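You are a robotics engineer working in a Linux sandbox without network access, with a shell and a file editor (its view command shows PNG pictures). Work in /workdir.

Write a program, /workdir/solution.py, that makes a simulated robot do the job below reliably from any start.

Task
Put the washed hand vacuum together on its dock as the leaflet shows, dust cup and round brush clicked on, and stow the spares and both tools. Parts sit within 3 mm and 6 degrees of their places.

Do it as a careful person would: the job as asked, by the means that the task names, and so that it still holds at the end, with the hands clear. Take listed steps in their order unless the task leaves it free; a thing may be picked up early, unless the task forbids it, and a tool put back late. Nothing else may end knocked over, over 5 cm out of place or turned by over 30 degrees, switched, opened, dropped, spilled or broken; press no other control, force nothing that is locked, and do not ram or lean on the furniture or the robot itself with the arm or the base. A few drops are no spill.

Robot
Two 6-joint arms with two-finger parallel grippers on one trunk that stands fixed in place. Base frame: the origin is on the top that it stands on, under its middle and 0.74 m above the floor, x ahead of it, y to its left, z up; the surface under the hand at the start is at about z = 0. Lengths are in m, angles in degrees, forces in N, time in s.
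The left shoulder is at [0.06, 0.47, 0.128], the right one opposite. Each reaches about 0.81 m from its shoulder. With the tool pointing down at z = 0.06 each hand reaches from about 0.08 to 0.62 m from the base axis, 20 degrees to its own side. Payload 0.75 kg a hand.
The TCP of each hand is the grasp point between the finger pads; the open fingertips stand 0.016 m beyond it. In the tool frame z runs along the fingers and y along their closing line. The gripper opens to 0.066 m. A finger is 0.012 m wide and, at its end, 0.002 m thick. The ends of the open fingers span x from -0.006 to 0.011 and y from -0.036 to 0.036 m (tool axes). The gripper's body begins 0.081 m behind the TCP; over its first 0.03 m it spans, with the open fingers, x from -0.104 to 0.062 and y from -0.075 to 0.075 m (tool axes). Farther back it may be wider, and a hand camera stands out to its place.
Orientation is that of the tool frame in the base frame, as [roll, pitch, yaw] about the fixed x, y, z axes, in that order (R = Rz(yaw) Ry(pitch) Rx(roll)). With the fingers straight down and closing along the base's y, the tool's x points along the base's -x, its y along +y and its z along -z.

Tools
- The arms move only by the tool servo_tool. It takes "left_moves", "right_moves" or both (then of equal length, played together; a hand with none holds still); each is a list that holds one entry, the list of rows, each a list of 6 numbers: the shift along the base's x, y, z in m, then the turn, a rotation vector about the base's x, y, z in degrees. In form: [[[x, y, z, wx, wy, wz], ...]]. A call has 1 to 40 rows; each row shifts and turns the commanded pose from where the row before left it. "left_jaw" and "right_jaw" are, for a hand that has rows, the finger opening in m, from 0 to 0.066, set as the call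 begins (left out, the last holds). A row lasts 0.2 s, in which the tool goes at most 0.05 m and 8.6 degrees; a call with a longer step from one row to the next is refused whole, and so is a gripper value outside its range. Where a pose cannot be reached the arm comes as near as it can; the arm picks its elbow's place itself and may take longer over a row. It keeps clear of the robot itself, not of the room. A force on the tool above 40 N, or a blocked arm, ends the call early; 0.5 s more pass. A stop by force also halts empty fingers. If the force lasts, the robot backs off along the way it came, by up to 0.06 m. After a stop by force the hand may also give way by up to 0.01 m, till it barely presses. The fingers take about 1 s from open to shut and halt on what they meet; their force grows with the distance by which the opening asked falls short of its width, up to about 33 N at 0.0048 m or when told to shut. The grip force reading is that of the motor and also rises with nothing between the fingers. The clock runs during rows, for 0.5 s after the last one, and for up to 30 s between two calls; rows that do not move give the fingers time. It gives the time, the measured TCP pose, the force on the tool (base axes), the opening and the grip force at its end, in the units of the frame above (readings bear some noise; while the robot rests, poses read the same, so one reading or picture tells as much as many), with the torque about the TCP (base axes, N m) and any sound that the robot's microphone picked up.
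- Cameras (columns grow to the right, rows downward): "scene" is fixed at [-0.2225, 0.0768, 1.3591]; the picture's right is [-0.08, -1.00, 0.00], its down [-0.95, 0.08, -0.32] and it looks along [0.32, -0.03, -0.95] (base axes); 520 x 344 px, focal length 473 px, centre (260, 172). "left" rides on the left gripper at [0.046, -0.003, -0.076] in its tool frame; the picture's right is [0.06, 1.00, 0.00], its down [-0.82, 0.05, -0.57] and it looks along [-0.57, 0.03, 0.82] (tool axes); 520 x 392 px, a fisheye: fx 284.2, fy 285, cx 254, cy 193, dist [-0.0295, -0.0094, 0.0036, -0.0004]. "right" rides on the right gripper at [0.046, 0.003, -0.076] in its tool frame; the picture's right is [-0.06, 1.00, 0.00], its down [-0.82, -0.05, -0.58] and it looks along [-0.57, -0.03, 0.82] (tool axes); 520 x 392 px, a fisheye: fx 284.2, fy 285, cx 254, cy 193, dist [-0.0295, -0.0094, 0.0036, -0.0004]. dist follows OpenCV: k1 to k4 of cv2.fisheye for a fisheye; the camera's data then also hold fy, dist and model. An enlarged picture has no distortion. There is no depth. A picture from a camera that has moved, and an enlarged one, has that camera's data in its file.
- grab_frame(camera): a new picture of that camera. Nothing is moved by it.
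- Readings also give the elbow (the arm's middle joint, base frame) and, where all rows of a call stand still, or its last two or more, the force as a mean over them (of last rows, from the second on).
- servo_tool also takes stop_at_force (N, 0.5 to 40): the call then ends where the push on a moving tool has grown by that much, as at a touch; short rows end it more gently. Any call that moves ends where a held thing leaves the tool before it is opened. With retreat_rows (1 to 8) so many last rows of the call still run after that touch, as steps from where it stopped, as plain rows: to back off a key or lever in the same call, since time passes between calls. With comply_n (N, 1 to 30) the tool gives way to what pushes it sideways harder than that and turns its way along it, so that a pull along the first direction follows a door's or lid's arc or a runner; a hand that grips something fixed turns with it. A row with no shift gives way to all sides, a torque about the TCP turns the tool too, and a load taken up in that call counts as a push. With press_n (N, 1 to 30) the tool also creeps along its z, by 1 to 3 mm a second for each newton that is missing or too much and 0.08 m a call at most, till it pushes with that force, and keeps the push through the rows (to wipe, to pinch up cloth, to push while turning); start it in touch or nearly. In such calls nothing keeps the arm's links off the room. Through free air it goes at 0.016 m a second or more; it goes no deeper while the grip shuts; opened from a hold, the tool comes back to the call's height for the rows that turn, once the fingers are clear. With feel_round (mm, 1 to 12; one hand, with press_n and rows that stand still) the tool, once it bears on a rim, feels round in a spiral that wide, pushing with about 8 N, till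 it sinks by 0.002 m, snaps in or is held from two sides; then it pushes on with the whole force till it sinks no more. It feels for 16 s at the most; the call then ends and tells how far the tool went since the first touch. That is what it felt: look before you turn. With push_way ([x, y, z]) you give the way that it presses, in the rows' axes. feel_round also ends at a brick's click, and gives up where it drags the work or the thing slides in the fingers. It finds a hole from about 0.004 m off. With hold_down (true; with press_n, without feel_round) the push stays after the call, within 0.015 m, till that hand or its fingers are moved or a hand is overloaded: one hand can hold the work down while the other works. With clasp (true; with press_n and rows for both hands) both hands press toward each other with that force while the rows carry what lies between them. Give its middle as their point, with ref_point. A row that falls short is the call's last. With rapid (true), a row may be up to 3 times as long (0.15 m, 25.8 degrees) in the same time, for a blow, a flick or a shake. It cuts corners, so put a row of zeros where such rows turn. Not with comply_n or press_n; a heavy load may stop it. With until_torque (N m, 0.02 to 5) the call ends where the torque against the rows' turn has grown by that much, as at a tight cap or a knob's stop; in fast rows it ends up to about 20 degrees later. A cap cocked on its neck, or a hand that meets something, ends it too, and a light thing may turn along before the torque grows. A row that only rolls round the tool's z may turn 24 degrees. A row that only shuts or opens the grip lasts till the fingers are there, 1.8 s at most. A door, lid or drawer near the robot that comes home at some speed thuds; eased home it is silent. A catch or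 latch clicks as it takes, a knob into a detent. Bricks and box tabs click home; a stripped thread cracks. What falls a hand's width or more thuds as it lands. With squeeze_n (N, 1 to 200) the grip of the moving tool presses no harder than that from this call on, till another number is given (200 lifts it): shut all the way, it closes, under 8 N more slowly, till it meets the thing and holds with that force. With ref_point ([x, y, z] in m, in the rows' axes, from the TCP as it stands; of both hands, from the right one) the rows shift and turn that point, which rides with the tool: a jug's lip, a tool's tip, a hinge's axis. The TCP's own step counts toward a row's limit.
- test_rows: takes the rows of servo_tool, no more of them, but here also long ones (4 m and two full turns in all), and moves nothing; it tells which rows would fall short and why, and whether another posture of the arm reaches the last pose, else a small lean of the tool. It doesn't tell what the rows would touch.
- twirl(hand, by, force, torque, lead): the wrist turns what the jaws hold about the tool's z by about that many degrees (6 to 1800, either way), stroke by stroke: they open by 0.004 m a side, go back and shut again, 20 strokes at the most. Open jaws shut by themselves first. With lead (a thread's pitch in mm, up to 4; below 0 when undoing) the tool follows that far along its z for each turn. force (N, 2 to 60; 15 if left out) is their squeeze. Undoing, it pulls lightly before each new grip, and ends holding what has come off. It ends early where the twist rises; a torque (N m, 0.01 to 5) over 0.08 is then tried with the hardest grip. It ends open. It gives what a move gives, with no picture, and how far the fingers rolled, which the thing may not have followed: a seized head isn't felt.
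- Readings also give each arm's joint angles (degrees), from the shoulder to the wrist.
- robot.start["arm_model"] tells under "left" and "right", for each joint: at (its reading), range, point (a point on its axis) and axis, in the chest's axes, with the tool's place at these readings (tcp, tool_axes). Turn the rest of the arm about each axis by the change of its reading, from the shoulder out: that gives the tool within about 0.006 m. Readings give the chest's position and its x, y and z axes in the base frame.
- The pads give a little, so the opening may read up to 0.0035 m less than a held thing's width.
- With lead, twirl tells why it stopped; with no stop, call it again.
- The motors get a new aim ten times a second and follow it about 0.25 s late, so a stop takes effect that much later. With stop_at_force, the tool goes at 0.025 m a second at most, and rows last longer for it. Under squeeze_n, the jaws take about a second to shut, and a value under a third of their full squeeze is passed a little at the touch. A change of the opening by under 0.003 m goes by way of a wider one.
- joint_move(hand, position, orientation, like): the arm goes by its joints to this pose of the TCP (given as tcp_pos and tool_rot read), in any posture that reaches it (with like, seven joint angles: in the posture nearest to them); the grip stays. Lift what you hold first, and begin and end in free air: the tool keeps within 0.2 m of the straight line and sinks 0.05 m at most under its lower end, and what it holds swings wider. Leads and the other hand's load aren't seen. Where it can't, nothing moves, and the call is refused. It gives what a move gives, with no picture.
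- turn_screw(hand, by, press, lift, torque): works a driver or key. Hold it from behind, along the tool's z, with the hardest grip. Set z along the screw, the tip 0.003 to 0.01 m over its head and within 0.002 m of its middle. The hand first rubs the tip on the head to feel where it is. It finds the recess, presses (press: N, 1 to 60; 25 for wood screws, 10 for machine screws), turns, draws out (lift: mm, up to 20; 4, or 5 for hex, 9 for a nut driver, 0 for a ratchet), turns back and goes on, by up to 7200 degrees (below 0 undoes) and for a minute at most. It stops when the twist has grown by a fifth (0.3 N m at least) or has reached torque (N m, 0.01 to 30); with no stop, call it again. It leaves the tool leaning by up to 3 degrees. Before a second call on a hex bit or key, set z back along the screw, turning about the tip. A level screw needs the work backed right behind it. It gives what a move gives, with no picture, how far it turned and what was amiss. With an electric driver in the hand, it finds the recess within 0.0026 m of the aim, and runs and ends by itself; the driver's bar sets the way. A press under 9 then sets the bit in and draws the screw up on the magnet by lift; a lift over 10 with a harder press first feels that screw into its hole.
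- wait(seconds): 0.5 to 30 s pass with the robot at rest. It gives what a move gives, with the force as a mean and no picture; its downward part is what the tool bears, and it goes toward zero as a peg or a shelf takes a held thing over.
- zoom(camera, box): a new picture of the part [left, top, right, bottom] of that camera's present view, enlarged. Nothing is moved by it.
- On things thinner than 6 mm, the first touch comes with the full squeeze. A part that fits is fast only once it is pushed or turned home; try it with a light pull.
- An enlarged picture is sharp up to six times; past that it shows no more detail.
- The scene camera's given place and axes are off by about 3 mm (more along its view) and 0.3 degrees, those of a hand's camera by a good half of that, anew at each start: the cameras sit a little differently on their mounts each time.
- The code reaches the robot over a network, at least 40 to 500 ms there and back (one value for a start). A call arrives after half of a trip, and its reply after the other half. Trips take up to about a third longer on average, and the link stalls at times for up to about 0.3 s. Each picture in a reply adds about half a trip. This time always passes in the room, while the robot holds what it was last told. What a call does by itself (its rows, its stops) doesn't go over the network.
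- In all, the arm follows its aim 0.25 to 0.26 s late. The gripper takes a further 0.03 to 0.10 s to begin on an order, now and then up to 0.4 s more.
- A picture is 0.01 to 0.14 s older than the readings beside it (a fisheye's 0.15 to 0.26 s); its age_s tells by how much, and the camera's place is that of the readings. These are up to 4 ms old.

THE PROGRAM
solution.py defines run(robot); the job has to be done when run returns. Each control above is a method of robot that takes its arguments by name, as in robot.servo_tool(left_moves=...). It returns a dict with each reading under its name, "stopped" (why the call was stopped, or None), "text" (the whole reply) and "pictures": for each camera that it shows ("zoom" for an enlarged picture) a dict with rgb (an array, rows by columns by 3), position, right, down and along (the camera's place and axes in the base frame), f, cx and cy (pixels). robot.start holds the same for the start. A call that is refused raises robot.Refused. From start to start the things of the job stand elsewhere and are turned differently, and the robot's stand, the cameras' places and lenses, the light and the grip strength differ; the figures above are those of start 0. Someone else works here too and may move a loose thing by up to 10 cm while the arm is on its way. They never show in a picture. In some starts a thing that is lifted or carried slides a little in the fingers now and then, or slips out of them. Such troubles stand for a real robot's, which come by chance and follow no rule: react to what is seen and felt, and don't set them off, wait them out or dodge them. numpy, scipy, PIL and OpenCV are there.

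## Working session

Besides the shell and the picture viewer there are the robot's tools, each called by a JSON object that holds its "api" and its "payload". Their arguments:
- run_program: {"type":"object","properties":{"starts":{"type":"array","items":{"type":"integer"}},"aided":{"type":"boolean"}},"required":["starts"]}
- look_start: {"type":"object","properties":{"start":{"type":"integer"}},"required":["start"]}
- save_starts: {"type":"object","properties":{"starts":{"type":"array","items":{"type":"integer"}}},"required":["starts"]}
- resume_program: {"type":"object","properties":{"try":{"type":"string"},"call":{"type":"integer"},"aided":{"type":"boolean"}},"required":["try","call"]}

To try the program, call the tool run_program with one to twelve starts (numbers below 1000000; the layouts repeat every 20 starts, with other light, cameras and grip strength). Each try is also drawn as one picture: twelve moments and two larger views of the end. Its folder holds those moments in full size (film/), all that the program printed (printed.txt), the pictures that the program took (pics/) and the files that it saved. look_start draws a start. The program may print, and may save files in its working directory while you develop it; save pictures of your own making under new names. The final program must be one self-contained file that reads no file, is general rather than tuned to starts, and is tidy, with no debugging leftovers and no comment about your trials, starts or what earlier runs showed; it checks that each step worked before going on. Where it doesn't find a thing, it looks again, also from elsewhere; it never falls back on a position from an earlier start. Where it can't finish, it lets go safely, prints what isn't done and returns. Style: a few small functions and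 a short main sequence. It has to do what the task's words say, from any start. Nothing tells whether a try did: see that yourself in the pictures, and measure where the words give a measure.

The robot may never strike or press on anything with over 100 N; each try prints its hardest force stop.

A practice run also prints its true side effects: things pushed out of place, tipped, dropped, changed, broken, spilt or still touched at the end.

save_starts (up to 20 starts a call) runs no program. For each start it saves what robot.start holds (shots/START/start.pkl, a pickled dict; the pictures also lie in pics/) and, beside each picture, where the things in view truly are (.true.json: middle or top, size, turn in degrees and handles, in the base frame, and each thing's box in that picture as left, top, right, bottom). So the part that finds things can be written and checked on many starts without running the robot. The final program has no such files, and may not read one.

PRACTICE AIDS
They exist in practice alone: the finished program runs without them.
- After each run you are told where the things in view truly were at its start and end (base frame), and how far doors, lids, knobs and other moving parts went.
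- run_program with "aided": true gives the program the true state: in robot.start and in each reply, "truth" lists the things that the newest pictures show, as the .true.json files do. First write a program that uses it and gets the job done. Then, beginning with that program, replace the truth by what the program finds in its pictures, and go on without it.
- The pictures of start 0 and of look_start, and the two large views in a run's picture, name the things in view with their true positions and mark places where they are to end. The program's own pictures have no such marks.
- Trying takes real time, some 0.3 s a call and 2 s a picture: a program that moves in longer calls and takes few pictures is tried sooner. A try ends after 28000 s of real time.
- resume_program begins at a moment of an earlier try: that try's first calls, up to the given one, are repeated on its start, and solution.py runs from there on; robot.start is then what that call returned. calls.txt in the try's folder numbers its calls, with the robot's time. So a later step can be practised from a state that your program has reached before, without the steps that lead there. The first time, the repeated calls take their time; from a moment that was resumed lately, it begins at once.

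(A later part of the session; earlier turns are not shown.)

```bash
cd /workdir/dev; cat src/d_arm.py
```

```text
# ---------------------------------------------------------------- arms

OPEN = 66 * MM
TOUCH_FORCE = 12
PAD = np.array([2.5, 0, 8]) * MM
FINGER_ROWS = [(0, 5.4, 0.6, 0.05), (50, 16.2, 9.2, 0.05)]
FINGER_END = Shape(Solid(FINGER_ROWS, spacing=1))
FINGER = Shape(Solid(FINGER_ROWS + [(59, 18, 11, 0.05), (68, 27, 12, 0.05), (78, 28, 12, 0.05),
                                    (95, 19, 12, 0.05)]))

# An arm's errors: of the six joint readings, of its foot's place, and a rest at the tool (shift and
# turn) that holds only near the present posture.
ERROR_MEAN = np.r_[0, 0.25 * DEG, np.zeros(6), 3.5 * MM, np.zeros(6)]
ERROR_DOUBT = np.diag(np.r_[np.array([1, 0.4, 0.4, 3.2, 1.4, 2.7]) * DEG,
                            np.array([8, 8, 2, 2, 2, 2]) * MM, np.full(3, 0.6 * DEG)] ** 2)
REST = np.arange(15) >= 9


class Trouble(Exception):
    """A step did not work out; lost is a thing whose place is no longer known."""

    def __init__(self, message, lost=None):
        super().__init__(message)
        self.lost = lost


class Slip(Trouble):
    """The held part has left the fingers."""


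def gripper_balls(opening):
    """Balls (x, y, z, radius) that fill the hand, in the tool frame; the fingers come first."""
    finger = [(3, 1, 13, 3.5), (4, 3, 5, 5), (5, 4.5, -4, 6), (6, 7, -15, 8), (7, 10, -28, 11),
              (9, 14, -42, 13), (18, 17, -57, 14), (8, 18, -70, 14)]
    balls = [(2.5 + i * x, j * (y + opening / MM / 2), z, r)
             for x, y, z, r in finger for i in (-1, 1) for j in (-1, 1)]
    balls += [(x, y, -90, 17) for x in (-6, 11) for y in np.linspace(-65, 65, 8)]
    balls += [(-3, 0, z, 37) for z in range(-118, -205, -28)]
    balls += [(54, 0, -82, 13), (35, 0, -86, 9), (-50, 0, -128, 22)]
    balls += [(x, y, z, 22) for x, z in ((-72, -127), (-93, -121)) for y in (-8, 8)]
    return np.array(balls) * MM


def about(axis, angles):
    return Rotation.from_euler(axis, angles).as_matrix()


def lever(arm):
    """Turns a small motion of a body into the same motion told for a point that lies arm farther."""
    return np.block([[np.eye(3), np.cross(arm, np.eye(3))], [np.zeros((3, 3)), np.eye(3)]])


def doubt_moved(doubt, arm):
    return lever(arm) @ doubt @ lever(arm).T


def give(q):
    """How far the joints sag under the arm's weight, and how far friction holds them back."""
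    upper, fore, hand = np.sin(np.cumsum(q[[1, 2, 4]]))
    weight = np.array([0, 0.6 * upper + 0.4 * fore + 0.1 * hand, fore + 0.25 * hand, 0, hand, 0])
    return (weight * [0, 1.8, 0.35, 0, 0.3, 0] * DEG,
            (abs(weight) * [0, 0.95, 0, 0, 0, 0] + [0.16, 0.45, 0.45, 0.1, 0.17, 0.15]) * DEG)


class Arm:
    """One arm. It keeps track of how its true pose differs from the readings (error, doubt),
    of the joint angles that its motors are told (aim) and of how far they fall short (trim).
    It is adrift while the aim is only roughly known, as after a move that was cut short."""

    def __init__(self, robot, name, team):
        self.robot, self.name, self.team = robot, name, team
        model = robot.start['arm_model'][name]
        joints = np.array([*model['point'][1:6:2], model['tcp']])
        self.shoulder = joints[0] + robot.start['chest position']
        self.lengths = norm(np.diff(joints, axis=0))
        self.error, self.doubt = ERROR_MEAN, ERROR_DOUBT.copy()
        self.load = self.grip = self.first_grip = self.held_width = self.empty_trim = None
        self.clicked, self.adrift, self.free_height, self.pops = False, False, 0, 0
        self.read(robot.start)
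        self.aim, self.trim = self.q - give(self.q)[0] / 2, np.array([0, 0.4, 0, 0, 0, 0]) * DEG
        zero = (self.q - np.delete(model['at'], 2) * DEG) * [0, 1, 1, 0, 0, 0]
        self.low, self.high = np.delete(model['range'], 2, axis=0).T * DEG + zero
        self.low[[2, 4]] = 12 * DEG, 6 * DEG
        self.lens = View(robot.start['pictures'][name])
        self.mount = self.find_mount(self.lens)
        self.lens.frame = self.mount @ inv(self.reading) @ self.lens.frame

    def read(self, reply):
        self.reading = pose(reply[self.name + '_tcp_pos'])
        self.reading[:3, :3] = about('xyz', np.array(reply[self.name + '_tool_rot']) * DEG)
        self.q = self.solve(self.reading[None])[0]
        self.opening = reply[self.name + '_opening']
        self.force = np.array(reply[self.name + '_wrist_force'])  #D
        self.place_tool()

    def place_tool(self):
        self.tool = self.posture(self.q[None])[0][0]
        if self.load:
            self.load.T = self.tool @ self.grip

    @property
    def other(self):
        return self.team[self is self.team[0]]

    def fingers(self, shape):
        return [(shape, pose([PAD[0], side * (self.opening / 2 + 0.6 * MM), 16 * MM],
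                             [np.pi + side * 11.8 * DEG, 0, 0])) for side in (1, -1)]

    def find_mount(self, view):
        """How far the camera sits off its given place on the tool, from where it sees the fingers."""
        fit = locate(view, self.fingers(FINGER_END), self.reading, doubt_of(2, 2, 0.15, 0.15), tries=[2])
        return inv(fit.T) @ self.reading if fit.score > 0.35 else np.eye(4)

    def look(self, at=None):
        """A picture from the hand; if points are given, one that is enlarged to show them."""
        view = snap(self.robot, self.name, None if at is None else self.lens.box(carry(inv(self.tool), at)))
        view.frame = self.tool @ self.mount @ inv(self.reading) @ view.frame
        view.blockers = [(shape, inv(view.frame) @ self.tool @ place) for shape, place in self.fingers(FINGER)]
        view.balls = self.other.body()
        return view

    def rates(self, T):
        """How a pose that rides on the tool changes with each of the arm's errors."""
        poses = self.posture(self.q + 1e-5 * np.eye(6))[0]
        joints = np.array([step_between(self.tool, S) for S in poses]).T / 1e-5
        return lever((T - self.tool)[:3, 3]) @ np.c_[joints, np.eye(6, 3), np.eye(6)]

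    def doubt_at(self, T):
        return self.rates(T) @ self.doubt @ self.rates(T).T

    def loosen(self, T, doubt):
        self.doubt[9:, 9:] += doubt_moved(doubt, (self.tool - T)[:3, 3])

    def correct(self, seeming, true, doubt):
        """Take in that what seemed to this arm to have one pose truly has another, within a doubt."""
        before, tool = self.doubt_at(true), true @ inv(seeming) @ self.tool
        gain = self.doubt @ self.rates(true).T @ inv(before)
        self.doubt = self.doubt - gain @ (before - doubt) @ gain.T
        self.error = self.error + gain @ step_between(seeming, true)
        self.place_tool()
        self.error[REST] += step_between(self.tool, tool)
        self.place_tool()

    def solve(self, poses):
        """Joint angles for read poses; a pose out of reach gets a straight elbow."""
        upper, fore, hand = self.lengths
        wrist = poses[:, :3, 3] - hand * poses[:, :3, 2] - self.shoulder
        waist = np.arctan2(wrist[:, 1], wrist[:, 0])
        elbow = np.arccos(np.clip((norm(wrist) ** 2 - upper ** 2 - fore ** 2) / (2 * upper * fore), -1, 1))
        lift = (np.arctan2(norm(wrist[:, :2]), wrist[:, 2])
                - np.arctan2(fore * np.sin(elbow), upper + fore * np.cos(elbow)))
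        M = about('ZY', np.c_[waist, lift + elbow]).transpose(0, 2, 1) @ poses[:, :3, :3]
        return np.c_[waist, lift, elbow, np.arctan2(M[:, 1, 2], M[:, 0, 2]),
                     np.arccos(M[:, 2, 2].clip(-1, 1)), np.arctan2(M[:, 2, 1], -M[:, 2, 0])]

    def joints_for(self, poses):
        """Joint readings for true poses."""
        poses = np.array(poses)
        poses[:, :3, :3] = pose(turn=-self.error[12:])[:3, :3] @ poses[:, :3, :3]
        poses[:, :3, 3] -= self.error[6:9] + self.error[9:12]
        return self.solve(poses) - self.error[:6]

    def forward(self, q):
        """Read poses, elbows and wrists for rows of joint angles."""
        upper, fore, hand = self.lengths
        elbow = self.shoulder + upper * about('ZY', q[:, :2])[:, :, 2]
        forearm = about('ZY', np.c_[q[:, 0], q[:, 1] + q[:, 2]])
        wrist = elbow + fore * forearm[:, :, 2]
        poses = np.tile(np.eye(4), (len(q), 1, 1))
        poses[:, :3, :3] = forearm @ about('ZYZ', q[:, 3:])
        poses[:, :3, 3] = wrist + hand * poses[:, :3, 2]
        return poses, elbow, wrist

    def posture(self, q):
        """True poses, elbows and wrists for rows of joint readings."""
        poses, elbow, wrist = self.forward(q + self.error[:6])
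        shift = self.error[6:9] + self.error[9:12]
        poses[:, :3, :3] = pose(turn=self.error[12:])[:3, :3] @ poses[:, :3, :3]
        poses[:, :3, 3] += shift
        return poses, elbow + shift, wrist + shift

    def leeway(self, q):
        return np.minimum(q - self.low, self.high - q).min(axis=1)

    def balls(self, q, hand):
        """For rows of joint angles, the balls of the hand given and those that fill the forearm."""
        poses, elbow, wrist = self.posture(q)
        centres = np.hstack([hand[:, :3] @ poses[:, :3, :3].transpose(0, 2, 1) + poses[:, None, :3, 3],
                             wrist[:, None] + np.linspace(0.1, 1, 8)[:, None] * (elbow - wrist)[:, None]])
        radii = np.r_[hand[:, 3], [0.04] * 3, [0.058] * 3, [0.07] * 2]
        return np.dstack([centres, np.tile(radii, (len(q), 1))])

    def body(self):
        """Balls that fill the whole arm as it stands."""
        upper = about('ZY', self.q[:2] - [0, 11.3 * DEG])[:, 2] * np.linspace(0.02, 0.3, 15)[:, None]
        return np.vstack([self.balls(self.q[None], gripper_balls(self.opening))[0],
                          np.c_[self.shoulder + upper, [0.05] * 3 + [0.037] * 9 + [0.052] * 3]])

    def send(self, rows, **options):
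        """One call of the servo."""
        before = self.q
        reply = self.robot.servo_tool(**{self.name + '_moves': [np.round(rows, 6).tolist()]}, **options)
        heard = str(reply.get('heard'))
        self.pops += heard.count('pop')
        for arm in self.team:
            arm.read(reply)
            arm.clicked |= 'snap' in heard
        kept = np.exp(-abs(self.q - before).max() / (40 * DEG) * REST)
        self.error = self.error * kept
        self.doubt = self.doubt * np.outer(kept, kept) + ERROR_DOUBT * (1 - kept ** 2)
        self.place_tool()
        reply['short'] = bool(reply['stopped']) or 'out of reach' in reply['text']
        if reply['short']:
            self.aim, self.adrift = self.q - give(self.q)[0] + self.trim, True
        if self.load and (self.opening < 0.7 * self.held_width or 'left the tool' in str(reply['stopped'])):
            part = self.unload()
            self.set_jaw(self.held_width)
            raise Slip(f'the {part.kind} slipped out of the fingers', part)
        return reply

    def load_with(self, part):
        self.grip = self.first_grip = inv(self.tool) @ part.T
        self.load, self.held_width, self.empty_trim, self.clicked = part, self.opening, self.trim, False

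    def unload(self):
        part, self.load, self.trim = self.load, None, self.empty_trim
        return part

    def drive(self, aims, rest=1, **options):
        """Tell the motors a series of joint angles, then rest for some rows."""
        rows = np.vstack([rows_through(self.forward(np.array([self.aim, *aims]))[0]), np.zeros((rest, 6))])
        self.aim = aims[-1]
        for first in range(0, len(rows), 40):
            reply = self.send(rows[first:first + 40], **options)
            if reply['short']:
                break
        return reply

    def follow(self, path, pace=25 * MM, free=True, **options):
        """Go along a path of joint angles, leading each joint by what it gives.
        In free air, what is left over at the end sets the trim or the aim right."""
        path = np.vstack([self.q, path])
        size = np.maximum(norm(np.diff(self.forward(path)[0][:, :3, 3], axis=0)) / pace,
                          abs(np.diff(path, axis=0)).max(axis=1) / (8 * DEG))
        clock = np.r_[0, np.cumsum(size + 1e-9)]
        ticks = np.linspace(0, clock[-1], int(clock[-1]) + 2)
        path = np.array([np.interp(ticks, clock, joint) for joint in path.T]).T
        sag, band = give(self.q)
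        side, aims = np.clip((self.aim - self.trim + sag - self.q) / band, -0.8, 0.8), []
        for before, q in zip(path, path[1:]):
            sag, band = give(q)
            side = np.clip(side + (q - before) / (0.05 * band + 0.04 * DEG), -1, 1)
            aims.append(q - sag + band * side + self.trim)
        reply = self.drive(aims, 3 if pace > 10 * MM else 1, **options)
        miss = path[-1] - self.q
        if free and reply['short'] and abs(miss).max() > DEG:
            raise Trouble('the arm fell short of its goal')
        if free and not reply['short'] and reply[self.name + '_wrist_force'][2] < TOUCH_FORCE:
            if self.adrift or abs(miss).max() > 2 * DEG:
                self.aim, self.adrift = self.aim - miss, False
            else:
                self.trim = np.clip(self.trim + 0.3 * miss / max(1, abs(miss).max() / DEG), -3 * DEG, 3 * DEG)
            log('follow', len(aims), step_between(self.forward(path[-1:])[0][0], self.reading) / [MM, MM, MM, DEG, DEG, DEG], self.trim / DEG, side[1:3])  #D
        return reply

    def line(self, start, end):
        """Joint angles along the straight way between two true poses."""
        step = step_between(start, end)
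        count = int(max(norm(step[:3]) / (8 * MM), norm(step[3:]) / (4 * DEG))) + 1
        return self.joints_for([moved(start, step * (i + 1) / count) for i in range(count)])

    def go(self, T, pace=15 * MM, **options):
        path = self.line(self.tool, T)
        if self.leeway(path)[-1] < -5 * DEG or abs(np.diff([self.q, *path], axis=0)).max() > 1:
            raise Trouble('the pose is out of reach')
        return self.follow(path, pace, **options)

    def settle(self, T, within, tries=3, point=PAD):
        """Go to T till a point of the tool is within (sideways, up or down) of its place."""
        for _ in range(tries):
            miss = carry(T, point) - carry(self.tool, point)
            turn = norm(step_between(self.tool, T)[3:])
            if norm(miss[:2]) < within[0] and abs(miss[2]) < within[1] and turn < DEG:
                return
            self.go(T)

    def retreat(self):
        """Back off from work that has failed: straight up with a part, else up and away."""
        way = UP if self.load else unit(UP - self.tool[:3, 2])
        rise, self.free_height = self.free_height - self.tool[2, 3], 0
        if rise > 12 * MM:
            self.go(moved(self.tool, way * rise / way[2]), 6 * MM)

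    def jaw(self, opening):
        return {self.name + '_jaw': float(min(opening, OPEN))}

    def set_jaw(self, opening):
        for _ in range(3 if opening else 1):
            if abs(self.opening - min(opening, OPEN)) > 2 * MM:
                self.send(np.zeros((1, 6)), **self.jaw(opening))


def rows_through(poses):
    """Servo rows that lead through poses."""
    rows = []
    for A, B in zip(poses, poses[1:]):
        row = step_between(A, B) / [1, 1, 1, DEG, DEG, DEG]
        count = int(max(norm(row[:3]) / 0.049, norm(row[3:]) / 8.5)) + 1
        rows += [row / count] * count
    return np.array(rows)
```

```bash
cd /workdir/dev; cat src/e_plan.py
```

```text
# ---------------------------------------------------------------- the table and ways across it

MAST = np.array([*[(-0.34 * (z - 90), 0, z, 28) for z in range(110, 530, 20)],
                 *[(-133, 0, z, 62) for z in range(560, 770, 40)]]) * MM
MAST_FOOT = Shape(Solid([(0, 49, 'drab'), (48, 49), (65, 44), (68, 34), (105, 30)], spacing=3))
ARM_FOOT = Shape(Solid([(0, 105, 'drab'), (13, 105)], spacing=5),
                 Solid([(0, 67, 'drab'), (80, 57), (90, 45), (165, 45)], spacing=5),
                 Solid([(0, 70, 47, 15, 'drab'), (55, 70, 47, 15)], spacing=5).at([-132, 0, 0]))
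LEAFLET = Shape(Solid([(0, 210, 149, 0.5, 'print'), (1.5, 210, 149, 0.5)], spacing=8).at([0, -25, 132], [62, 0, 0]),
                Solid([(0, 210, 94, 0.5, 'print'), (1.5, 210, 94, 0.5)], spacing=8))
LEAFLET.edges = LEAFLET.solids[0].edges
WALL_BEHIND = 0.11
STOCK = ['dock', 'leaflet', 'motor', 'battery', 'upholstery', 'filter', 'filter', 'disc', 'brush', 'cup',
         'crevice', 'guard']


class Thing:
    """A thing on the table. It is doubtful if it may rest in any way; step is the one that has
    seated it, merit tells how well the scene camera has shown it, and not_at where it is not."""

    def __init__(self, kind, T=None):
        self.kind, self.T, self.doubtful, self.step, self.merit, self.not_at = kind, T, False, None, 0, []
        self.shape = LEAFLET if kind == 'leaflet' else SHAPES[kind]

    @property
    def middle(self):
        return carry(self.T, self.shape.middle)

    def bounds(self, margin):
        return around(self.T, self.shape.radius + margin, -margin, self.shape.height + margin)


class World:
    """The arms, the things whose places are known, those whose places are not, the tool poses at
    which the present step has had a setback, and how many joints that popped have been mended."""

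    def __init__(self, robot):
        self.robot, self.things, self.lost, self.arms = robot, [], [Thing(kind) for kind in STOCK], []
        self.arms += [Arm(robot, name, self.arms) for name in ('left', 'right')]
        self.scene, self.tried, self.mended = View(robot.start['pictures']['scene']), [], 0

    def look(self, at=None):
        """A picture from the scene camera; if points are given, one that is enlarged to show them."""
        view = snap(self.robot, 'scene', None if at is None else self.scene.box(at))
        view.balls = np.vstack([MAST, *[arm.body() for arm in self.arms]])
        return view

    def put(self, thing, T):
        thing.T, thing.merit = T, 0
        if thing in self.lost:
            self.lost.remove(thing)
            self.things.append(thing)
        if thing.kind == 'dock':
            for part in self.seated():
                part.T = self.goal(part.step)

    def accept(self, part, step):
        part.step, part.doubtful, self.tried = step, False, []
        self.put(part, self.goal(step))

    def lose(self, thing):
        if thing in self.things:
            self.things.remove(thing)
            self.lost = sorted([*self.lost, thing], key=lambda thing: STOCK.index(thing.kind))
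            thing.doubtful, thing.step = thing.kind in GRIPS, None

    def one(self, kind):
        return next((thing for thing in self.things if thing.kind == kind), None)

    def standing(self):
        """The known things that no hand holds."""
        return [thing for thing in self.things if all(thing is not arm.load for arm in self.arms)]

    def seated(self):
        return [thing for step in STEPS for thing in self.things if thing.step is step]

    def open_steps(self):
        return [step for step in STEPS if all(thing.step is not step for thing in self.things)]

    def next_step(self):
        return next(iter(self.open_steps()), None)

    def joint_loose(self):
        return sum(arm.pops for arm in self.arms) > self.mended

    def goal(self, step):
        return self.one('dock').T @ pose([step.x * MM, 0, step.home * MM])

    def guides(self, step):
        return [self.one(kind) for kind in step.guides]

    def on_dock(self):
        """The dock, and all that sits on it."""
        return [self.one('dock'), *self.seated()]

    def under(self, goal):
        """The seated parts that are in line with a goal, from the bottom up."""
        return [part for part in self.seated() if norm((part.T - goal)[:2, 3]) < 0.02]

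    def placed(self, but=()):
        """Shapes and poses of all that stands on the table, the robot's feet included."""
        feet = [(ARM_FOOT, pose(arm.shoulder * [1, 1, 0])) for arm in self.arms]
        return [(thing.shape, thing.T) for thing in self.things if thing not in but] + feet + [(MAST_FOOT, pose())]

    def gaps(self, balls, but=(), more=np.zeros((0, 4))):
        """How far balls stay from the things, the wall, the robot's stand and more balls, up to 0.05 m."""
        flat = balls.reshape(-1, 4)
        centres, gap = flat[:, :3], flat[:, 3] + 0.05
        for shape, T in self.placed(but):
            near = norm(centres - carry(T, shape.middle)) < shape.reach + gap
            gap[near] = np.minimum(gap[near], shape.gap(carry(inv(T), centres[near])))
        if self.one('leaflet'):
            gap = np.minimum(gap, self.one('leaflet').T[0, 3] + WALL_BEHIND - centres[:, 0])
        others = np.vstack([MAST, more])
        gap = np.minimum(gap, (cdist(centres, others[:, :3]) - others[:, 3]).min(axis=1))
        return (gap - flat[:, 3]).reshape(balls.shape[:-1])

    def room(self, arm, q, hand, but=()):
        """For rows of joint angles, how far each of the arm's balls stays from anything."""
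        balls = arm.balls(q, hand)
        keep_out = np.vstack([arm.other.body() + [0, 0, 0, 15 * MM], [*arm.shoulder[:2], 0.04, 0.11]])
        return np.minimum(self.gaps(balls, but, keep_out), balls[..., 2] - balls[..., 3])

    def staleness(self, poses):
        """A cost for tool poses that are like those that have been tried in vain."""
        rows = [(np.reshape(some, (-1, 4, 4)) * [1, 1, 1, 10]).reshape(-1, 16) for some in (poses, self.tried)]
        return 4 * np.exp(-2 * cdist(*rows) ** 2).sum(axis=1)


def part_balls(shape):
    rows = shape.solids[0].rows
    heights = np.linspace(0.1, 0.9, 5) * shape.height
    reach = np.hypot(*(rows[:, 1:3] - rows[:, 3:]).T) + rows[:, 3]
    return np.c_[np.zeros((5, 2)), heights, np.interp(heights, rows[:, 0], reach) + 2 * MM]


def loaded_hand(arm):
    hand = gripper_balls(arm.opening)
    if arm.load is None:
        return hand
    load = part_balls(arm.load.shape)
    return np.vstack([hand, np.c_[carry(arm.grip, load[:, :3]), load[:, 3]]])


def joint_line(a, b):
    return np.linspace(a, b, int(abs(b - a).max() / (2.5 * DEG)) + 2)[1:]


def ways_out(arm, q):
    """Short joint paths that lead from a posture up and back into freer air."""
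    T = arm.posture(q[None])[0][0]
    inward = unit((arm.shoulder - T[:3, 3]) * [1, 1, 0])
    shifts = [UP * 0.04, UP * 0.1, UP * 0.18, UP * 0.26, -0.06 * T[:3, 2], inward * 0.06 + UP * 0.04,
              inward * 0.1 + UP * 0.12, inward * 0.16 + UP * 0.22]
    ways = [np.vstack([q, arm.line(T, moved(T, shift))]) for shift in shifts]
    return [q[None]] + [way for way in ways if arm.leeway(way)[-1] > 0 and abs(np.diff(way, axis=0)).max() < 0.3]


def shortened(path, clear):
    for shares in np.sort(np.random.default_rng(0).random((80, 2))):
        first, last = (shares * len(path)).astype(int)
        piece = joint_line(path[first], path[last])
        if clear(piece).all():
            path = np.vstack([path[:first + 1], piece, path[last + 1:]])
    return path


def detours(ends, outs, ins, clear):
    """Joint paths that come of growing the ways from both ends toward random postures till they meet."""
    draws = np.random.default_rng(0).uniform([0, -0.4, -0.6, 0.35], [1, 0.4, 0.8, 1.9], (200, 4))
    for share, swing, lift, elbow in draws:
        via = ends[0] + share * (ends[1] - ends[0])
        via[[0, 1, 2, 4]] = via[0] + swing, lift, elbow, np.clip(via[[1, 2, 4]].sum() - lift - elbow, 0.3, 2)
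        for ways in (outs, ins):
            way = min(ways, key=lambda way: norm(way[-1] - via))
            piece = joint_line(way[-1], via)
            ways.append(np.vstack([way, piece[np.minimum.accumulate(clear(piece))]]))
        if np.allclose(outs[-1][-1], ins[-1][-1]):
            yield shortened(np.vstack([outs[-1], ins[-1][::-1]]), clear)


def find_way(world, arm, goal):
    """A short joint path to a pose that keeps clear of everything."""
    hand = loaded_hand(arm)
    ends = np.vstack([arm.q, arm.joints_for([goal])])
    at_ends, room_at_ends = arm.balls(ends, hand), world.room(arm, ends, hand, [arm.load])

    def clear(path):
        away = norm(arm.balls(path, hand) - at_ends[:, None])
        wanted = (room_at_ends[:, None] - 3 * MM + 0.1 * away).min(axis=0).clip(None, 30 * MM)
        return np.all(world.room(arm, path, hand, [arm.load]) >= wanted - less, axis=1)

    def length(path):
        return norm(np.diff(arm.forward(path)[0][:, :3, 3], axis=0)).sum()

    for less in (0, 5 * MM, 15 * MM):
        outs, ins = ([way for way in ways_out(arm, q) if clear(way).all()] for q in ends)
        paths = [np.vstack([a, joint_line(a[-1], b[-1]), b[::-1]]) for a in outs for b in ins]
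        for path in chain(sorted(paths, key=length), detours(ends, outs, ins, clear)):
            if clear(path).all():
                log('way', len(outs), len(paths), less / MM, length(path), 'DETOUR' * all(path is not p for p in paths))  #D
                return path
    raise Trouble('there is no clear way')


def travel(world, arm, goal):
    """Go to a pose in free air. Its height is what the arm backs off to if its work there fails."""
    arm.free_height = 0
    arm.follow(find_way(world, arm, goal), 35 * MM)
    arm.free_height = goal[2, 3]


def park(world, arm):
    """Take an arm out to its side, where it hides little of the table."""
    arm.retreat()
    goal = pose(arm.shoulder * [1, 1, 0]) @ turned(12 * np.sign(arm.shoulder[1])) @ pose([0.38, 0, 0.23], [0, np.pi, 0])
    if norm(step_between(arm.tool, goal)[:3]) > 0.04:
        travel(world, arm, moved(goal, UP * 0.05 * bool(arm.load)))


def park_both(world):
    for arm in sorted(world.arms, key=lambda arm: arm.tool[2, 3] - arm.free_height):
        park(world, arm)


def viewpoint(world, arm, points, but=(), distance=0.2, slope=25, side=0):
    """A tool pose from which the hand's camera has a free view of points."""
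    middle = points.mean(axis=0)
    ahead = np.arctan2(*(middle - arm.shoulder)[1::-1]) + side * DEG
    options = list(product(range(-60, 61, 15), (-10, 0, 12, 25), (0, 0.04, 0.09), (-12, 0, 15)))
    poses = []
    for swing, steeper, farther, off in options:
        down = (slope + steeper) * DEG
        turn = pose(middle, UP * (ahead + swing * DEG))
        eye = (distance + farther) * np.array([-np.cos(down), 0, np.sin(down)])
        poses.append(turn @ pose(eye, [0, down + (125 - off) * DEG, 0]) @ pose(-arm.lens.frame[:3, 3]))
    q = arm.joints_for(poses)
    room = world.room(arm, q, gripper_balls(OPEN)).min(axis=1)
    cost = norm(np.array(options) / [50, 20, 0.06, 25]) ** 2 + ((0.04 - room).clip(0) / 0.012) ** 2
    cost += world.staleness(poses)
    cost[(room < 15 * MM) | (arm.leeway(q) < 10 * DEG)] = np.inf
    best = (np.inf, None)
    for i in np.argsort(cost):
        if cost[i] < best[0]:
            seen = in_sight((poses[i] @ arm.lens.frame)[:3, 3], points, world.placed(but), arm.other.body())
            best = min(best, (cost[i] + 15 * (1 - seen.mean()), i))
    if best[1] is None:
        raise Trouble('there is no place to look from')
    log('viewpoint', options[best[1]], best[0], cost[best[1]])  #D
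    return poses[best[1]]


# ---------------------------------------------------------------- grips

# For each part: (width, height of the pads, turn of the closing line or None for any, best tilt).
GRIPS = {
    'motor': [(54, 106, None, 10)],
    'disc': [(25, 15.5, None, 0)],
    'filter': [(30, 45, None, 20)],
    'guard': [(39, 39, None, 20)],
    'cup': [(22, 97, None, 10)],
    'brush': [(43, 45, None, 30)],
    'battery': [(30, 50, 0, 25), (40, 50, 90, 25)],
    'crevice': [(11, 95, 0, 20), (25, 95, 90, 20)],
    'upholstery': [(20, 52, 90, 20), (56, 55, 0, 20)],
}
LYING_GRIPS = {**GRIPS, 'motor': [(45, 58, None, 0)], 'disc': [(25, 12, None, 0)],
               'crevice': [(13, 65, 0, 0), (26, 65, 90, 0), (31, 20, None, 0)]}
PRESSING_GRIPS = {**GRIPS, 'cup': [(54, 50, None, 45), (54, 64, None, 45)]}
Hold = namedtuple('Hold', 'cost arm width opening pose')


def grip_pose(height, heading, tilt, roll=0):
    """The tool's pose on a part: the pads on its axis, the fingers leaning toward the heading."""
    return (pose(UP * height * MM) @ turned(heading) @ pose(turn=[0, np.pi - tilt * DEG, 0]) @ turned(roll)
            @ pose(-PAD))


def headings(turn):
    return range(0, 360, 15) if turn is None else (turn, turn + 180)


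def backed_off(T, by=60 * MM):
    return moved(T, by * unit(UP - T[:3, 2]))


def pose_costs(world, arm, poses, opening, rise, but):
    """How awkward it is to work at each pose, to come down to it by rise and to back off from it."""
    costs = np.full(len(poses), np.inf)
    chosen = np.flatnonzero([T[2, 2] < -0.3 and abs(T[2, 1]) < 0.26 for T in poses])
    if not len(chosen):
        return costs
    q = arm.joints_for([S for T in np.array(poses)[chosen]
                        for S in (T, moved(T, UP * rise / 2), moved(T, UP * rise), backed_off(T))])
    leeway, q = arm.leeway(q).reshape(-1, 4).min(axis=1) / DEG, q.reshape(-1, 4, 6)
    usable = (leeway > 8) & (np.ptp(q, axis=1).max(axis=1) < 1)
    if not usable.any():
        return costs
    chosen, leeway, q = chosen[usable], leeway[usable], q[usable]
    gaps = world.room(arm, np.vstack(q), gripper_balls(min(opening, OPEN)), but).reshape(len(q), 4, -1).min(axis=1) / MM
    clear = gaps.min(axis=1) > -2
    gaps[:, :24] += np.repeat([20, 18, 15, 11, 7, 3], 4)
    room = gaps.min(axis=1)
    twist = (abs(q[:, 0, 3]) + abs(q[:, 0, 5]) / 2) / DEG
    fold = (q[:, 0, 2] + abs(q[:, 0, 5]) / 8) / DEG
    slant = np.array(poses)[chosen, 2, 1]
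    cost = norm(np.c_[(25 - room).clip(0) / 8, (14 - room).clip(0) / 1.4, (35 - leeway).clip(0) / 14,
                      twist / 90, (fold - 142).clip(0) / 3, slant / 0.1]) ** 2
    costs[chosen] = np.where(clear & (room > 4), cost, np.inf)
    return costs + world.staleness(poses)


def holds(world, part, T, rise=40 * MM, grips=GRIPS):
    """For each arm, grip and tilt, the easiest hold on an upright part that has pose T."""
    found, below = [], [other for other in world.under(T) if other.middle[2] < T[2, 3] + part.shape.middle[2]]
    for arm, (width, height, turn, easy), tilt in product(world.arms, grips[part.kind], range(-30, 71, 10)):
        poses = [grip_pose(height, heading, tilt) for heading in headings(turn)]
        cost = pose_costs(world, arm, [T @ G for G in poses], (width + 18) * MM, rise, [part, *below])
        found.append(Hold(cost.min() + ((tilt - easy) / 28) ** 2, arm, width * MM, (width + 22) * MM,
                          poses[cost.argmin()]))
    return found


def best_pair(takes, puts):
    """The cost of the easiest way from one pose of a part to another, and the hold at each."""
    take, put = min(zip(takes, puts), key=lambda pair: pair[0].cost + pair[1].cost)
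    return take.cost + put.cost, take, put


def odd_grips(part):
    """Widths and tool poses for a part that rests in any way: near its top, near its foot, end to end."""
    shape, rows = part.shape, part.shape.solids[0].rows / MM
    length, turns = shape.height / MM, [None] if shape.round else [0, 90]
    for (width, height, turn, _), tilt in product(LYING_GRIPS[part.kind], range(0, 131, 10)):
        if tilt > 45 or length - height < 60:
            yield width, [grip_pose(height, heading, tilt) for heading in headings(turn)]
    for turn, tilt in product(turns, range(90, 181, 15)):
        height = min(14, length / 2)
        width = 2 * np.interp(height, rows[:, 0], rows[:, 1 if turn else 2])
        yield width, [grip_pose(height, heading, tilt) for heading in headings(turn)]
    if length < 63:
        yield length, [grip_pose(length / 2, heading, 90, roll) for heading in headings(None) for roll in (90, 270)]


def odd_holds(world, part):
    """The holds on a part that has fallen or stands awkwardly, with the fingertips kept off the ground."""
    ground, found = carry(part.T, part.shape.edges[:, :3])[:, 2].min(), []
    tips = np.array([[-3, 0, 16], [8, 0, 16]]) * MM
    for arm, (width, grips), margin in product(world.arms, odd_grips(part), (22, 8)):
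        poses = [part.T @ G for G in grips]
        poses = [moved(T, UP * max(0, ground + 3 * MM - carry(T, tips)[:, 2].min())) for T in poses]
        opening = min((width + margin) * MM, OPEN)
        cost = pose_costs(world, arm, poses, opening, 40 * MM, [part])
        found.append(Hold(cost.min() + 20 / (opening / MM - width), arm, width * MM, opening,
                          inv(part.T) @ poses[cost.argmin()]))
    return sorted((hold for hold in found if hold.cost < np.inf), key=lambda hold: hold.cost)


def free_spots(world, part, radius):
    """Points of the table with room for a part."""
    spots = np.array([(x, y, 0.03, radius) for x in np.arange(0.14, 0.5, 0.05) for y in np.arange(-0.3, 0.31, 0.06)])
    return spots[world.gaps(spots, [part]) > 35 * MM, :3] * [1, 1, 0]


def righting_costs(world, part, poses):
    """For poses of a lying part, how awkward it is to take it so that it can be stood up."""
    return np.min([pose_costs(world, arm, np.array(poses) @ grip_pose(height, heading, 60), (width + 22) * MM,
                              40 * MM, [part])
                   for arm in world.arms for width, height, turn, _ in LYING_GRIPS[part.kind]
                   for heading in headings(turn)], axis=0)


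def places_aside(world, arm, part, grip, width):
    """Costs and poses of the ways to put down a part that is held so; upright if it can be."""
    shape = part.shape
    for extra, sides in ((0, [(0, 0)]), (30, stable_sides(shape, 90)[1:-1]), (60, [(180, 0)])):
        rests = [rest.T @ turned(spin) for rest in rests_on(shape, sides)[::2]
                 for spin in headings(None if shape.round else 0)]
        rests = [T for T in rests if (T @ inv(grip))[2, 2] < -0.3 and abs((T @ inv(grip))[2, 1]) < 0.26]
        spots = free_spots(world, part, shape.reach if extra else shape.radius)
        poses = np.array([moved(T, spot) for T in rests[::len(rests) // 30 + 1] for spot in spots])
        costs = pose_costs(world, arm, [T @ inv(grip) for T in poses], width + 18 * MM, 35 * MM, [part])
        costs += [extra + norm(T[:2, 3] - [0.25, 0]) / 0.1 for T in poses]
        if np.isfinite(costs).any():
            best = np.argsort(costs)[:min(300, np.isfinite(costs).sum())]
            return costs[best], poses[best]
    return [np.inf], []
```

```bash
cd /workdir/dev; cat src/f_survey.py; cat build.py; cat tests/resume.inc; ls tests; cat lg; cat ed.py
```

```text
# ---------------------------------------------------------------- finding things by their colours

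TABLE = np.array(list(product(range(-120, 720, 4), range(-600, 600, 4), [0]))) * MM
TO_TONE = np.array([[1 / 3, 1 / 3, 1 / 3], [1, 0, -1], [-0.5, 1, -0.5]], np.float32).T
WOOD_RGB = np.array([1.25, 0.95, 0.68])
CLEAR, FAIR = 0.72, 0.58
STANDING, LYING, PROPPED = doubt_of(5, 0.1, 0.05, 8), doubt_of(5, 1.5, 2, 8), doubt_of(5, 8, 9, 9)
DRAB, HAZE, SMOKE, WHITE = map(COLOUR_NUMBER.get, ('drab', 'haze', 'smoke', 'white'))


def paint(view, table, things):
    """For each pixel, the colour and the distance of what is known to be there."""
    eye = view.frame[:3, 3]
    spots = [np.c_[view.balls + [0, 0, 0, 5 * MM], np.full(len(view.balls), DRAB)]]
    for shape, T in things + [(shape, view.frame @ place) for shape, place in view.blockers]:
        skin = shape.skin[np.sum(shape.skin[:, 5:] * (carry(inv(T), eye) - shape.skin[:, :3]), axis=1) > 0]
        spots.append(np.c_[carry(T, skin[:, :3]), skin[:, 3:5]])
    spots = np.vstack(spots)
    away, pixels = norm(spots[:, :3] - eye), view.project(spots[:, :3]).round().astype(int).tolist()
    ahead = (spots[:, :3] - eye) @ view.frame[:3, 2]
    sizes = spots[:, 3] * view.focal[0] / (ahead if view.fisheye is None else away)
    canvas = np.full((*view.free.shape, 2), (DRAB, np.inf), np.float32)
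    cv2.fillConvexPoly(canvas, cv2.convexHull(view.project(table).clip(-9999, 9999).astype(np.int32)), (0, np.inf))
    for i in np.argsort(-away):
        if ahead[i] > 0.3 * away[i]:
            cv2.circle(canvas, pixels[i], int(sizes[i] + 0.9), (spots[i, 4], away[i]), -1)
    return canvas[..., 0].astype(int), canvas[..., 1]


class Clues:
    """What a picture shows beyond the known things: for each pixel and colour, odds from -1 to 1.
    Colours are judged against the table's; an enlarged picture takes its exposure from the wide one."""

    def __init__(self, world, view, wide=None, but=()):
        self.view, table = view, wide.table if wide else TABLE
        shown = table[view.free[self.pixels(table)] > 0]
        rgb = view.rgb[self.pixels(shown)] + 1
        if wide:
            self.gain = wide.gain * (wide.view.rgb[wide.pixels(shown)].sum() + 1) / (rgb.sum() + 1)
        else:
            warmth = rgb[:, 0] - rgb[:, 2]
            self.gain = WOOD_RGB / np.median(rgb[warmth > 0.6 * np.percentile(warmth, 85)], axis=0)
        tone = np.log((view.tone - 25) * self.gain.astype(np.float32) + 0.15) @ TO_TONE
        misfit = np.dstack([np.square(tone - np.float32(mean)) @ np.float32(spread) ** -2
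                            for mean, spread in COLOURS.values()])
        if not wide:
            wood = shown[cv2.dilate(misfit[..., 0], np.ones((5, 5)))[self.pixels(shown)] < 5]
            low, high = np.percentile(wood, [0.2, 99.8], axis=0)
            table = table[np.all((low <= table) & (table <= high), axis=1)]
        self.table = table
        expected, self.depth = paint(view, table, world.placed(but))
        known = np.minimum(np.take_along_axis(misfit, expected[..., None], 2), misfit[..., :1]).clip(None, 12)
        self.odds = ((known - misfit) / 5).clip(-1, 1)
        hazy = (expected == WHITE) * ((4 - misfit[..., HAZE]) / 3).clip(-1, 1)
        self.odds[..., SMOKE] = np.where(np.isinf(self.depth), self.odds[..., SMOKE], hazy)

    def pixels(self, points):
        columns, rows = np.moveaxis(self.view.project(points).round().astype(int), -1, 0)
        return rows.clip(0, len(self.view.free) - 1), columns.clip(0, len(self.view.free.T) - 1)

    def tally(self, shape, T, shifts=np.zeros((1, 3)), count=1000, size=1):
        """For a pose and shifts of it, these areas of a shape: what speaks for it less what speaks
        against it, what speaks at all, what is in sight, and all."""
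        skin = shape.skin[:count]
        points = carry(T, shape.middle + size * (skin[:, :3] - shape.middle)) + shifts[:, None]
        rays, at = self.view.frame[:3, 3] - points, self.pixels(points)
        away = norm(rays)
        area = np.einsum('...i,...i', rays, skin[:, 5:] @ T[:3, :3].T).clip(0) / away
        seen = area * self.view.free[at] * (away < self.depth[at] + 8 * MM)
        odds = self.odds[(*at, skin[:, 4].astype(int))]
        return np.sum([seen * odds, seen * abs(odds), seen, area], axis=-1)

    def share_in_sight(self, shape, T):
        return np.divide(*self.tally(shape, T)[2:, 0])

    def match(self, shape, T, shifts=np.zeros((1, 3)), count=1000):
        """How far the picture has a shape's colours within its outline and not beyond (1 at best)."""
        good, telling, _, whole = self.tally(shape, T, shifts, count)
        beyond = self.tally(shape, T, shifts, count, 1.5)[0].clip(0)
        return (good - beyond) / (0.8 * telling + 0.2 * whole), telling

    def rank(self, shape, rests, spots):
        """The numbers of rests, and the spots for them, that the colours speak for; the best first."""
        promise = cv2.dilate(self.odds[..., np.unique(shape.skin[:, 4]).astype(int)].max(axis=-1), np.ones((5, 5)))
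        found = []
        for number, rest in enumerate(rests):
            core = carry(rest.T, shape.skin[:60, :3])
            core = core.mean(axis=0), core[np.argsort(core[:, 2])[:20]].mean(axis=0)
            near = spots[promise[self.pixels(spots[:, None] + core)].max(axis=1) > 0.7]
            for count, kept in ((16, 800 + 1200 // len(rests)), (70, 60 + 500 // len(rests))):
                near = near[np.argsort(-self.tally(shape, rest.T, near, count)[0])[:kept]]
            match, area = self.match(shape, rest.T, near, 250)
            found.append(np.c_[match * area ** 0.3, np.full(len(near), number), near][match > 0.15])
        found = np.vstack(found)
        found = found[np.argsort(-found[:, 0])]
        return found[:, 1].astype(int), found[:, 2:]


Rest = namedtuple('Rest', 'side T doubt')
Found = namedtuple('Found', 'merit T')


def best_of(found):
    return max(found, key=lambda one: one.merit, default=Found(0, None))


def resting(shape, lean, spin, yaw=0):
    """A shape that is turned so and touches the plane z = 0, its middle over the origin."""
    T = np.eye(4)
    T[:3, :3] = about('ZYZ', np.array([yaw, lean, spin]) * DEG)
    T[:3, 3] = -np.r_[carry(T, shape.middle)[:2], carry(T, shape.edges[:, :3])[:, 2].min()]
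    return T


def spins(shape, step):
    return [0] if shape.round else range(0, 180, step)


def stable_sides(shape, step):
    """(lean, spin) of a part that stands, lies on one of its sides, or stands on its head."""
    def height(side):
        return carry(resting(shape, *side), shape.middle)[2]

    lying = [min(product(range(78, 103), [spin]), key=height) for spin in spins(shape, step)]
    return [(0, 0), *lying, (180, 0)]


def rests_on(shape, sides, doubt=LYING):
    """The poses of a part on each of some sides, all round."""
    rests = []
    for lean, spin in sides:
        for yaw in range(0, 360 if lean % 180 else 1 if shape.round else 180, 15):
            T = resting(shape, lean, spin, yaw)
            roll = np.r_[0, 0, 0, T[:3, 2] * 8 * DEG * (not shape.round)]
            tipped = doubt_moved(doubt, -T[:3, :3] @ shape.middle) + np.outer(roll, roll)
            rests.append(Rest((lean, spin), T, tipped if lean else STANDING))
    return rests


def whereabouts(world, thing, table, found_well):
    """Where a thing may be, as pairs of rests and of spots for them; the likelier ones first."""
    shape, dock, step = thing.shape, world.one('dock'), world.next_step()
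    if thing.kind == 'leaflet':
        yield [Rest(0, turned(yaw), doubt_of(10, 4, 0.5, 16)) for yaw in range(-125, -54, 5)], table[::11]
    elif thing.kind == 'dock':
        yield [Rest(yaw // 90, turned(yaw), STANDING) for yaw in range(0, 360, 6)], table[::3]
    elif not thing.doubtful:
        yield rests_on(shape, [(0, 0)]), table
    elif dock:
        top, *plate = dock.shape.solids[0].rows[-1]
        ground = table + np.outer(side_gap(*carry(inv(dock.T), table).T[:2], *plate) < 0, UP * top)
        if step and step.kind == thing.kind:
            goal = world.goal(step)
            leans = [(lean, turned(yaw) @ pose(turn=[0, lean * DEG, 0]) @ turned(yaw_of(goal) / DEG - yaw))
                     for lean, yaw in [(0, 0), *product((10, 20, 30), range(0, 360, 30))]]
            spots = product(range(-9, 10, 3), range(-9, 10, 3), range(0, step.rims[0] - step.home + 1, 3))
            yield [Rest(0, leans[0][1], doubt_of(1, 5, 2, 3))], goal[:3, 3] + np.outer(range(0, 6, 2), UP * MM)
            if step.drop:
                yield rests_on(shape, product(range(30, 91, 15), [0]), doubt_of(1, 1, 9, 9)), goal[None, :3, 3]
            yield [Rest(lean, T, PROPPED) for lean, T in leans], goal[:3, 3] + np.array(list(spots)) * MM
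        yield rests_on(shape, stable_sides(shape, 30)), ground
        if not found_well():
            by_something = world.gaps(np.c_[table + 0.02 * UP, np.full(len(table), shape.reach)], [thing]) < 5 * MM
            yield rests_on(shape, product(range(15, 180, 15), spins(shape, 45)), PROPPED), ground[by_something]


def appraise(world, pictures, thing, T, doubt):
    """Fit a thing near pose T, in one picture after another. The merit tells how well edges and
    colours agree with it; it is less where little of it is in sight or it would run into something."""
    shape, merits, counts, shown = thing.shape, [], [], 0
    for clues in pictures:
        fit = locate(clues.view, [(shape, np.eye(4))], T, doubt, world.placed([thing]), [2], (7, 4, 2, 1.2, 0.8))
        T, doubt = fit.T, fit.spread + doubt_of(3, 1.5, 0.7, 1)
        match = clues.match(shape, T)[0][0]
        # The guard's open end also has all the lines of its shut end, so it needs a head start.
        open_end = (thing.kind == 'guard') * max(0, unit((T - clues.view.frame)[:3, 3]) @ T[:3, 2])
        merits.append(fit.score + 0.4 * (max(match, 0) if thing.step else match) + 0.17 * open_end)
        counts.append(fit.count + 1)
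        shown = max(shown, clues.share_in_sight(shape, T))
    log('  appraise', thing.kind, np.array(merits), counts, match, shown, carry(T, shape.middle) / MM, lean_of(T) / DEG, np.arctan2(T[1, 2], T[0, 2]) / DEG)  #D
    if any(norm(carry(T, shape.middle) - place) < 0.025 for place in thing.not_at):
        return Found(0, T)
    sunk = -world.gaps(np.c_[carry(T, shape.skin[:150, :3]), np.zeros(150)], [thing]).min() * (lean_of(T) > 45 * DEG)
    return Found(np.average(merits, weights=counts) - 15 * max(0, sunk - 6 * MM) - 2 * max(0, 0.3 - shown), T)


def identify(world, pictures, thing, rests, spots):
    """The best of the poses that the first of some enlarged pictures suggests for a thing."""
    numbers, spots = pictures[0].rank(thing.shape, rests, spots)
    found, sides = [], []
    while len(numbers) and len(found) < 32:
        rest = rests[numbers[0]]
        tries_a_side = 2 if len(found) > 20 else 4 if best_of(found).merit > 1 or len(rests) == 1 else 12
        if sides.count(rest.side) < tries_a_side:
            sides.append(rest.side)
            found.append(appraise(world, pictures, thing, moved(rest.T, spots[0]), rest.doubt))
        other = (numbers != numbers[0]) | (norm(spots - spots[0]) > 0.02 + 0.1 * thing.shape.reach)
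        numbers, spots = numbers[other], spots[other]
    return best_of(found)


def search(world, look, wide, thing, rests, spots, earlier):
    """Enlarge the places where a wide picture suggests a thing, and give the best find."""
    shape, found = thing.shape, []
    numbers, places = wide.rank(shape, rests, spots)
    while len(places) and len(found) < 4 and best_of(found).merit < CLEAR + 0.1:
        middle = places[0] + carry(rests[numbers[0]].T, shape.middle)
        radius = min(0.6 * shape.reach, 0.06) + 0.015
        view = look(around(pose(middle), shape.reach + radius, -shape.reach, shape.reach))
        found.append(identify(world, [Clues(world, view, wide, [thing]), *earlier], thing, rests,
                              spots[norm(spots - places[0]) < radius + 0.015]))
        log(' place', thing.kind, len(rests), places[0] / MM, found[-1].merit)  #D
        elsewhere = norm(places - places[0]) > radius
        numbers, places = numbers[elsewhere], places[elsewhere]
    return best_of(found)


def find(world, look, view, thing, enough, earlier=()):
    """Look for a thing in a view, and note its place if it shows well enough. Tells whether it did.
    With earlier pictures of it, only its surroundings are searched."""
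    wide, found = Clues(world, view, but=[thing]), []
    table = wide.table[norm((wide.table - thing.middle)[:, :2]) < 0.08] if earlier else wide.table
    for rests, spots in whereabouts(world, thing, table, lambda: best_of(found).merit > CLEAR + 0.15 * len(earlier)):
        found.append(search(world, look, wide, thing, rests, spots, earlier))
    merit, T = best_of(found)
    log('FIND', thing.kind, view.tag, [round(float(f.merit), 2) for f in found], *([carry(T, thing.shape.middle) / MM, lean_of(T) / DEG, yaw_of(T) / DEG] if merit else []), tru(thing.kind))  #D
    if merit > enough:
        world.put(thing, T)
    return merit > enough


def check_place(world, wide, thing):
    """See whether a thing is still where it was. One that is out of sight is taken to be."""
    clues = Clues(world, world.look(thing.bounds(0.02)), wide, [thing])
    merit, T = appraise(world, [clues], thing, thing.T, doubt_of(3, 0.1, 0.05, 2))
    log('check', thing.kind, thing.step is not None, merit, thing.merit, clues.share_in_sight(thing.shape, thing.T), dd(thing.T, T), tru(thing.kind))  #D
    if merit < (0.27 if thing.step else max(0.5, 0.7 * thing.merit)):
        if clues.share_in_sight(thing.shape, thing.T) > 0.6:
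            world.lose(thing)
    elif merit > CLEAR and not thing.step:
        world.put(thing, T)
        thing.merit = merit


def take_bearings(world, arm, view):
    """Set an arm's error right by all the things that stand in known places."""
    marks = [thing for thing in world.standing() if not thing.doubtful and thing.kind != 'leaflet']
    if marks:
        sight(world, arm, view, marks, FIRST_SLACK)


def look_closer(world, points, distance, side=0):
    """Bring the nearer free hand's camera over some points. Gives that arm and its view."""
    arm = min(world.arms, key=lambda arm: (arm.load is not None, norm(points[0] - arm.shoulder)))
    park(world, arm.other)
    arm.set_jaw(OPEN)
    unsure = [thing for thing in world.things if thing.doubtful]
    travel(world, arm, viewpoint(world, arm, points, unsure, distance, 55, side))
    view = arm.look()
    take_bearings(world, arm, view)
    return arm, view


def outlooks(world):
    """Cameras, their views and the merit that counts there: the scene, the next seat, the table from the hands."""
    yield world.look, world.look(), CLEAR
    step = world.next_step()
    aims = [(np.array([[x, y, 0.03]]), 0.34, CLEAR)
            for x, y in ((0.12, 0.1), (0.3, 0.05), (0.42, 0.25), (0.42, -0.25), (0.3, -0.05), (0.12, -0.1))]
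    if step and world.one('dock') and any(thing.doubtful and thing.kind == step.kind for thing in world.lost):
        aims.insert(0, (around(world.goal(step), 5 * MM, 12 * MM, 30 * MM), 0.2, FAIR))
    for points, distance, enough in aims:
        with suppress(Trouble):
            arm, view = look_closer(world, points, distance)
            if enough == CLEAR:
                yield world.look, world.look(), CLEAR
            yield arm.look, view, enough
    park_both(world)
    yield world.look, world.look(), FAIR


def find_lost(world):
    """Search for all that is lost. The leaflet is only an obstacle, and worth one full search."""
    for look, view, enough in outlooks(world):
        for thing in list(world.lost):
            find(world, look, view, thing, enough)
        if all(thing.kind == 'leaflet' and thing.doubtful for thing in world.lost):
            return
    for thing in world.lost:
        thing.doubtful, thing.not_at = thing.kind != 'dock', []


def survey(world):
    """Bring the places of all things up to date."""
    park_both(world)
    wide = Clues(world, world.look())
    for thing in world.standing():
        if not (thing.step or thing.doubtful or thing.kind == 'leaflet'):
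            check_place(world, wide, thing)
    if world.lost:
        find_lost(world)
    for part in world.seated():
        if world.one('dock') and world.under(part.T)[-1] is part:
            check_place(world, wide, part)


def inspect(world, part):
    """See from close by, and from two sides, just how a part rests."""
    earlier = []
    for side in (40, -40, 0):
        arm, view = look_closer(world, part.bounds(-5 * MM), 0.2, side)
        if earlier and find(world, arm.look, view, part, FAIR, earlier):
            part.not_at = []
            return
        earlier = [Clues(world, arm.look(part.bounds(0.03)), Clues(world, view, but=[part]), [part])]
    part.not_at.append(part.middle)
    raise Trouble(f'the {part.kind} is not where it seemed to be', part)
import sys,glob,re
src=''.join(open(f).read() for f in sorted(glob.glob('/workdir/dev/src/[a-y]_*.py')))
mode=sys.argv[1]
if mode=='final':
    src=''.join(l for l in src.splitlines(True) if not l.rstrip().endswith('#D'))
else:
    if mode!='dev': src+='\n'+open('/workdir/dev/tests/resume.inc').read()+'\n'+open('/workdir/dev/tests/%s.py'%mode).read()
    src+=open('/workdir/dev/z_dev.py').read()
compile(src,'solution.py','exec')
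open('/workdir/solution.py','w').write(src); print(len(src.splitlines()),'lines')
def resumed(robot, start):
    import pickle
    robot.start = pickle.load(open('/workdir/shots/%d/start.pkl' % start, 'rb'))
    for k, p in robot.start['pictures'].items(): p['tag'] = '000_' + k
    world = World(robot)
    reply = robot.wait(seconds=0.5)
    for arm in world.arms:
        arm.read(reply); arm.aim, arm.adrift = arm.q - give(arm.q)[0] + arm.trim, True
    world.look()
    for t in truth_things(_S.truth):
        world.put(next(x for x in world.lost if x.kind == t.kind), t.T)
    return world
aided.py
arm.py
calib.py
collect.py
drops.py
first.py
flat.py
keepout.py
pops.py
rel.py
repress.py
resume.inc
#!/bin/bash
# lg RUN:START from to [pattern]
r=${1%:*}; s=${1#*:}; f=/workdir/runs/$(printf %03d $r)_start$s/log.txt
awk -v a=${2:-0} -v b=${3:-99999} '$1+0>=a && $1+0<=b' $f | grep -E "${4:-.}" | grep -vE "${5:-follow| way }" | sed -E 's/  +/ /g; s/\[ /[/g; s/ \]/]/g; s/ t[0-9]+ / /; s/([0-9]\.[0-9])[0-9]([] ])/\1\2/3g' | sed -E '/sight|grip|watch/ s/\] \[[^]]*\]/]/' | cut -c1-170
def sub(f,*pairs):
    f='/workdir/dev/'+f; s=open(f).read()
    for a,b in zip(pairs[::2],pairs[1::2]):
        assert s.count(a)==1,(s.count(a),a); s=s.replace(a,b)
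    open(f,'w').write(s)
def between(f,a,b,new):
    f='/workdir/dev/'+f; s=open(f).read(); i=s.index(a); j=s.index(b,i) if b else len(s)
    open(f,'w').write(s[:i]+new+s[j:])
```

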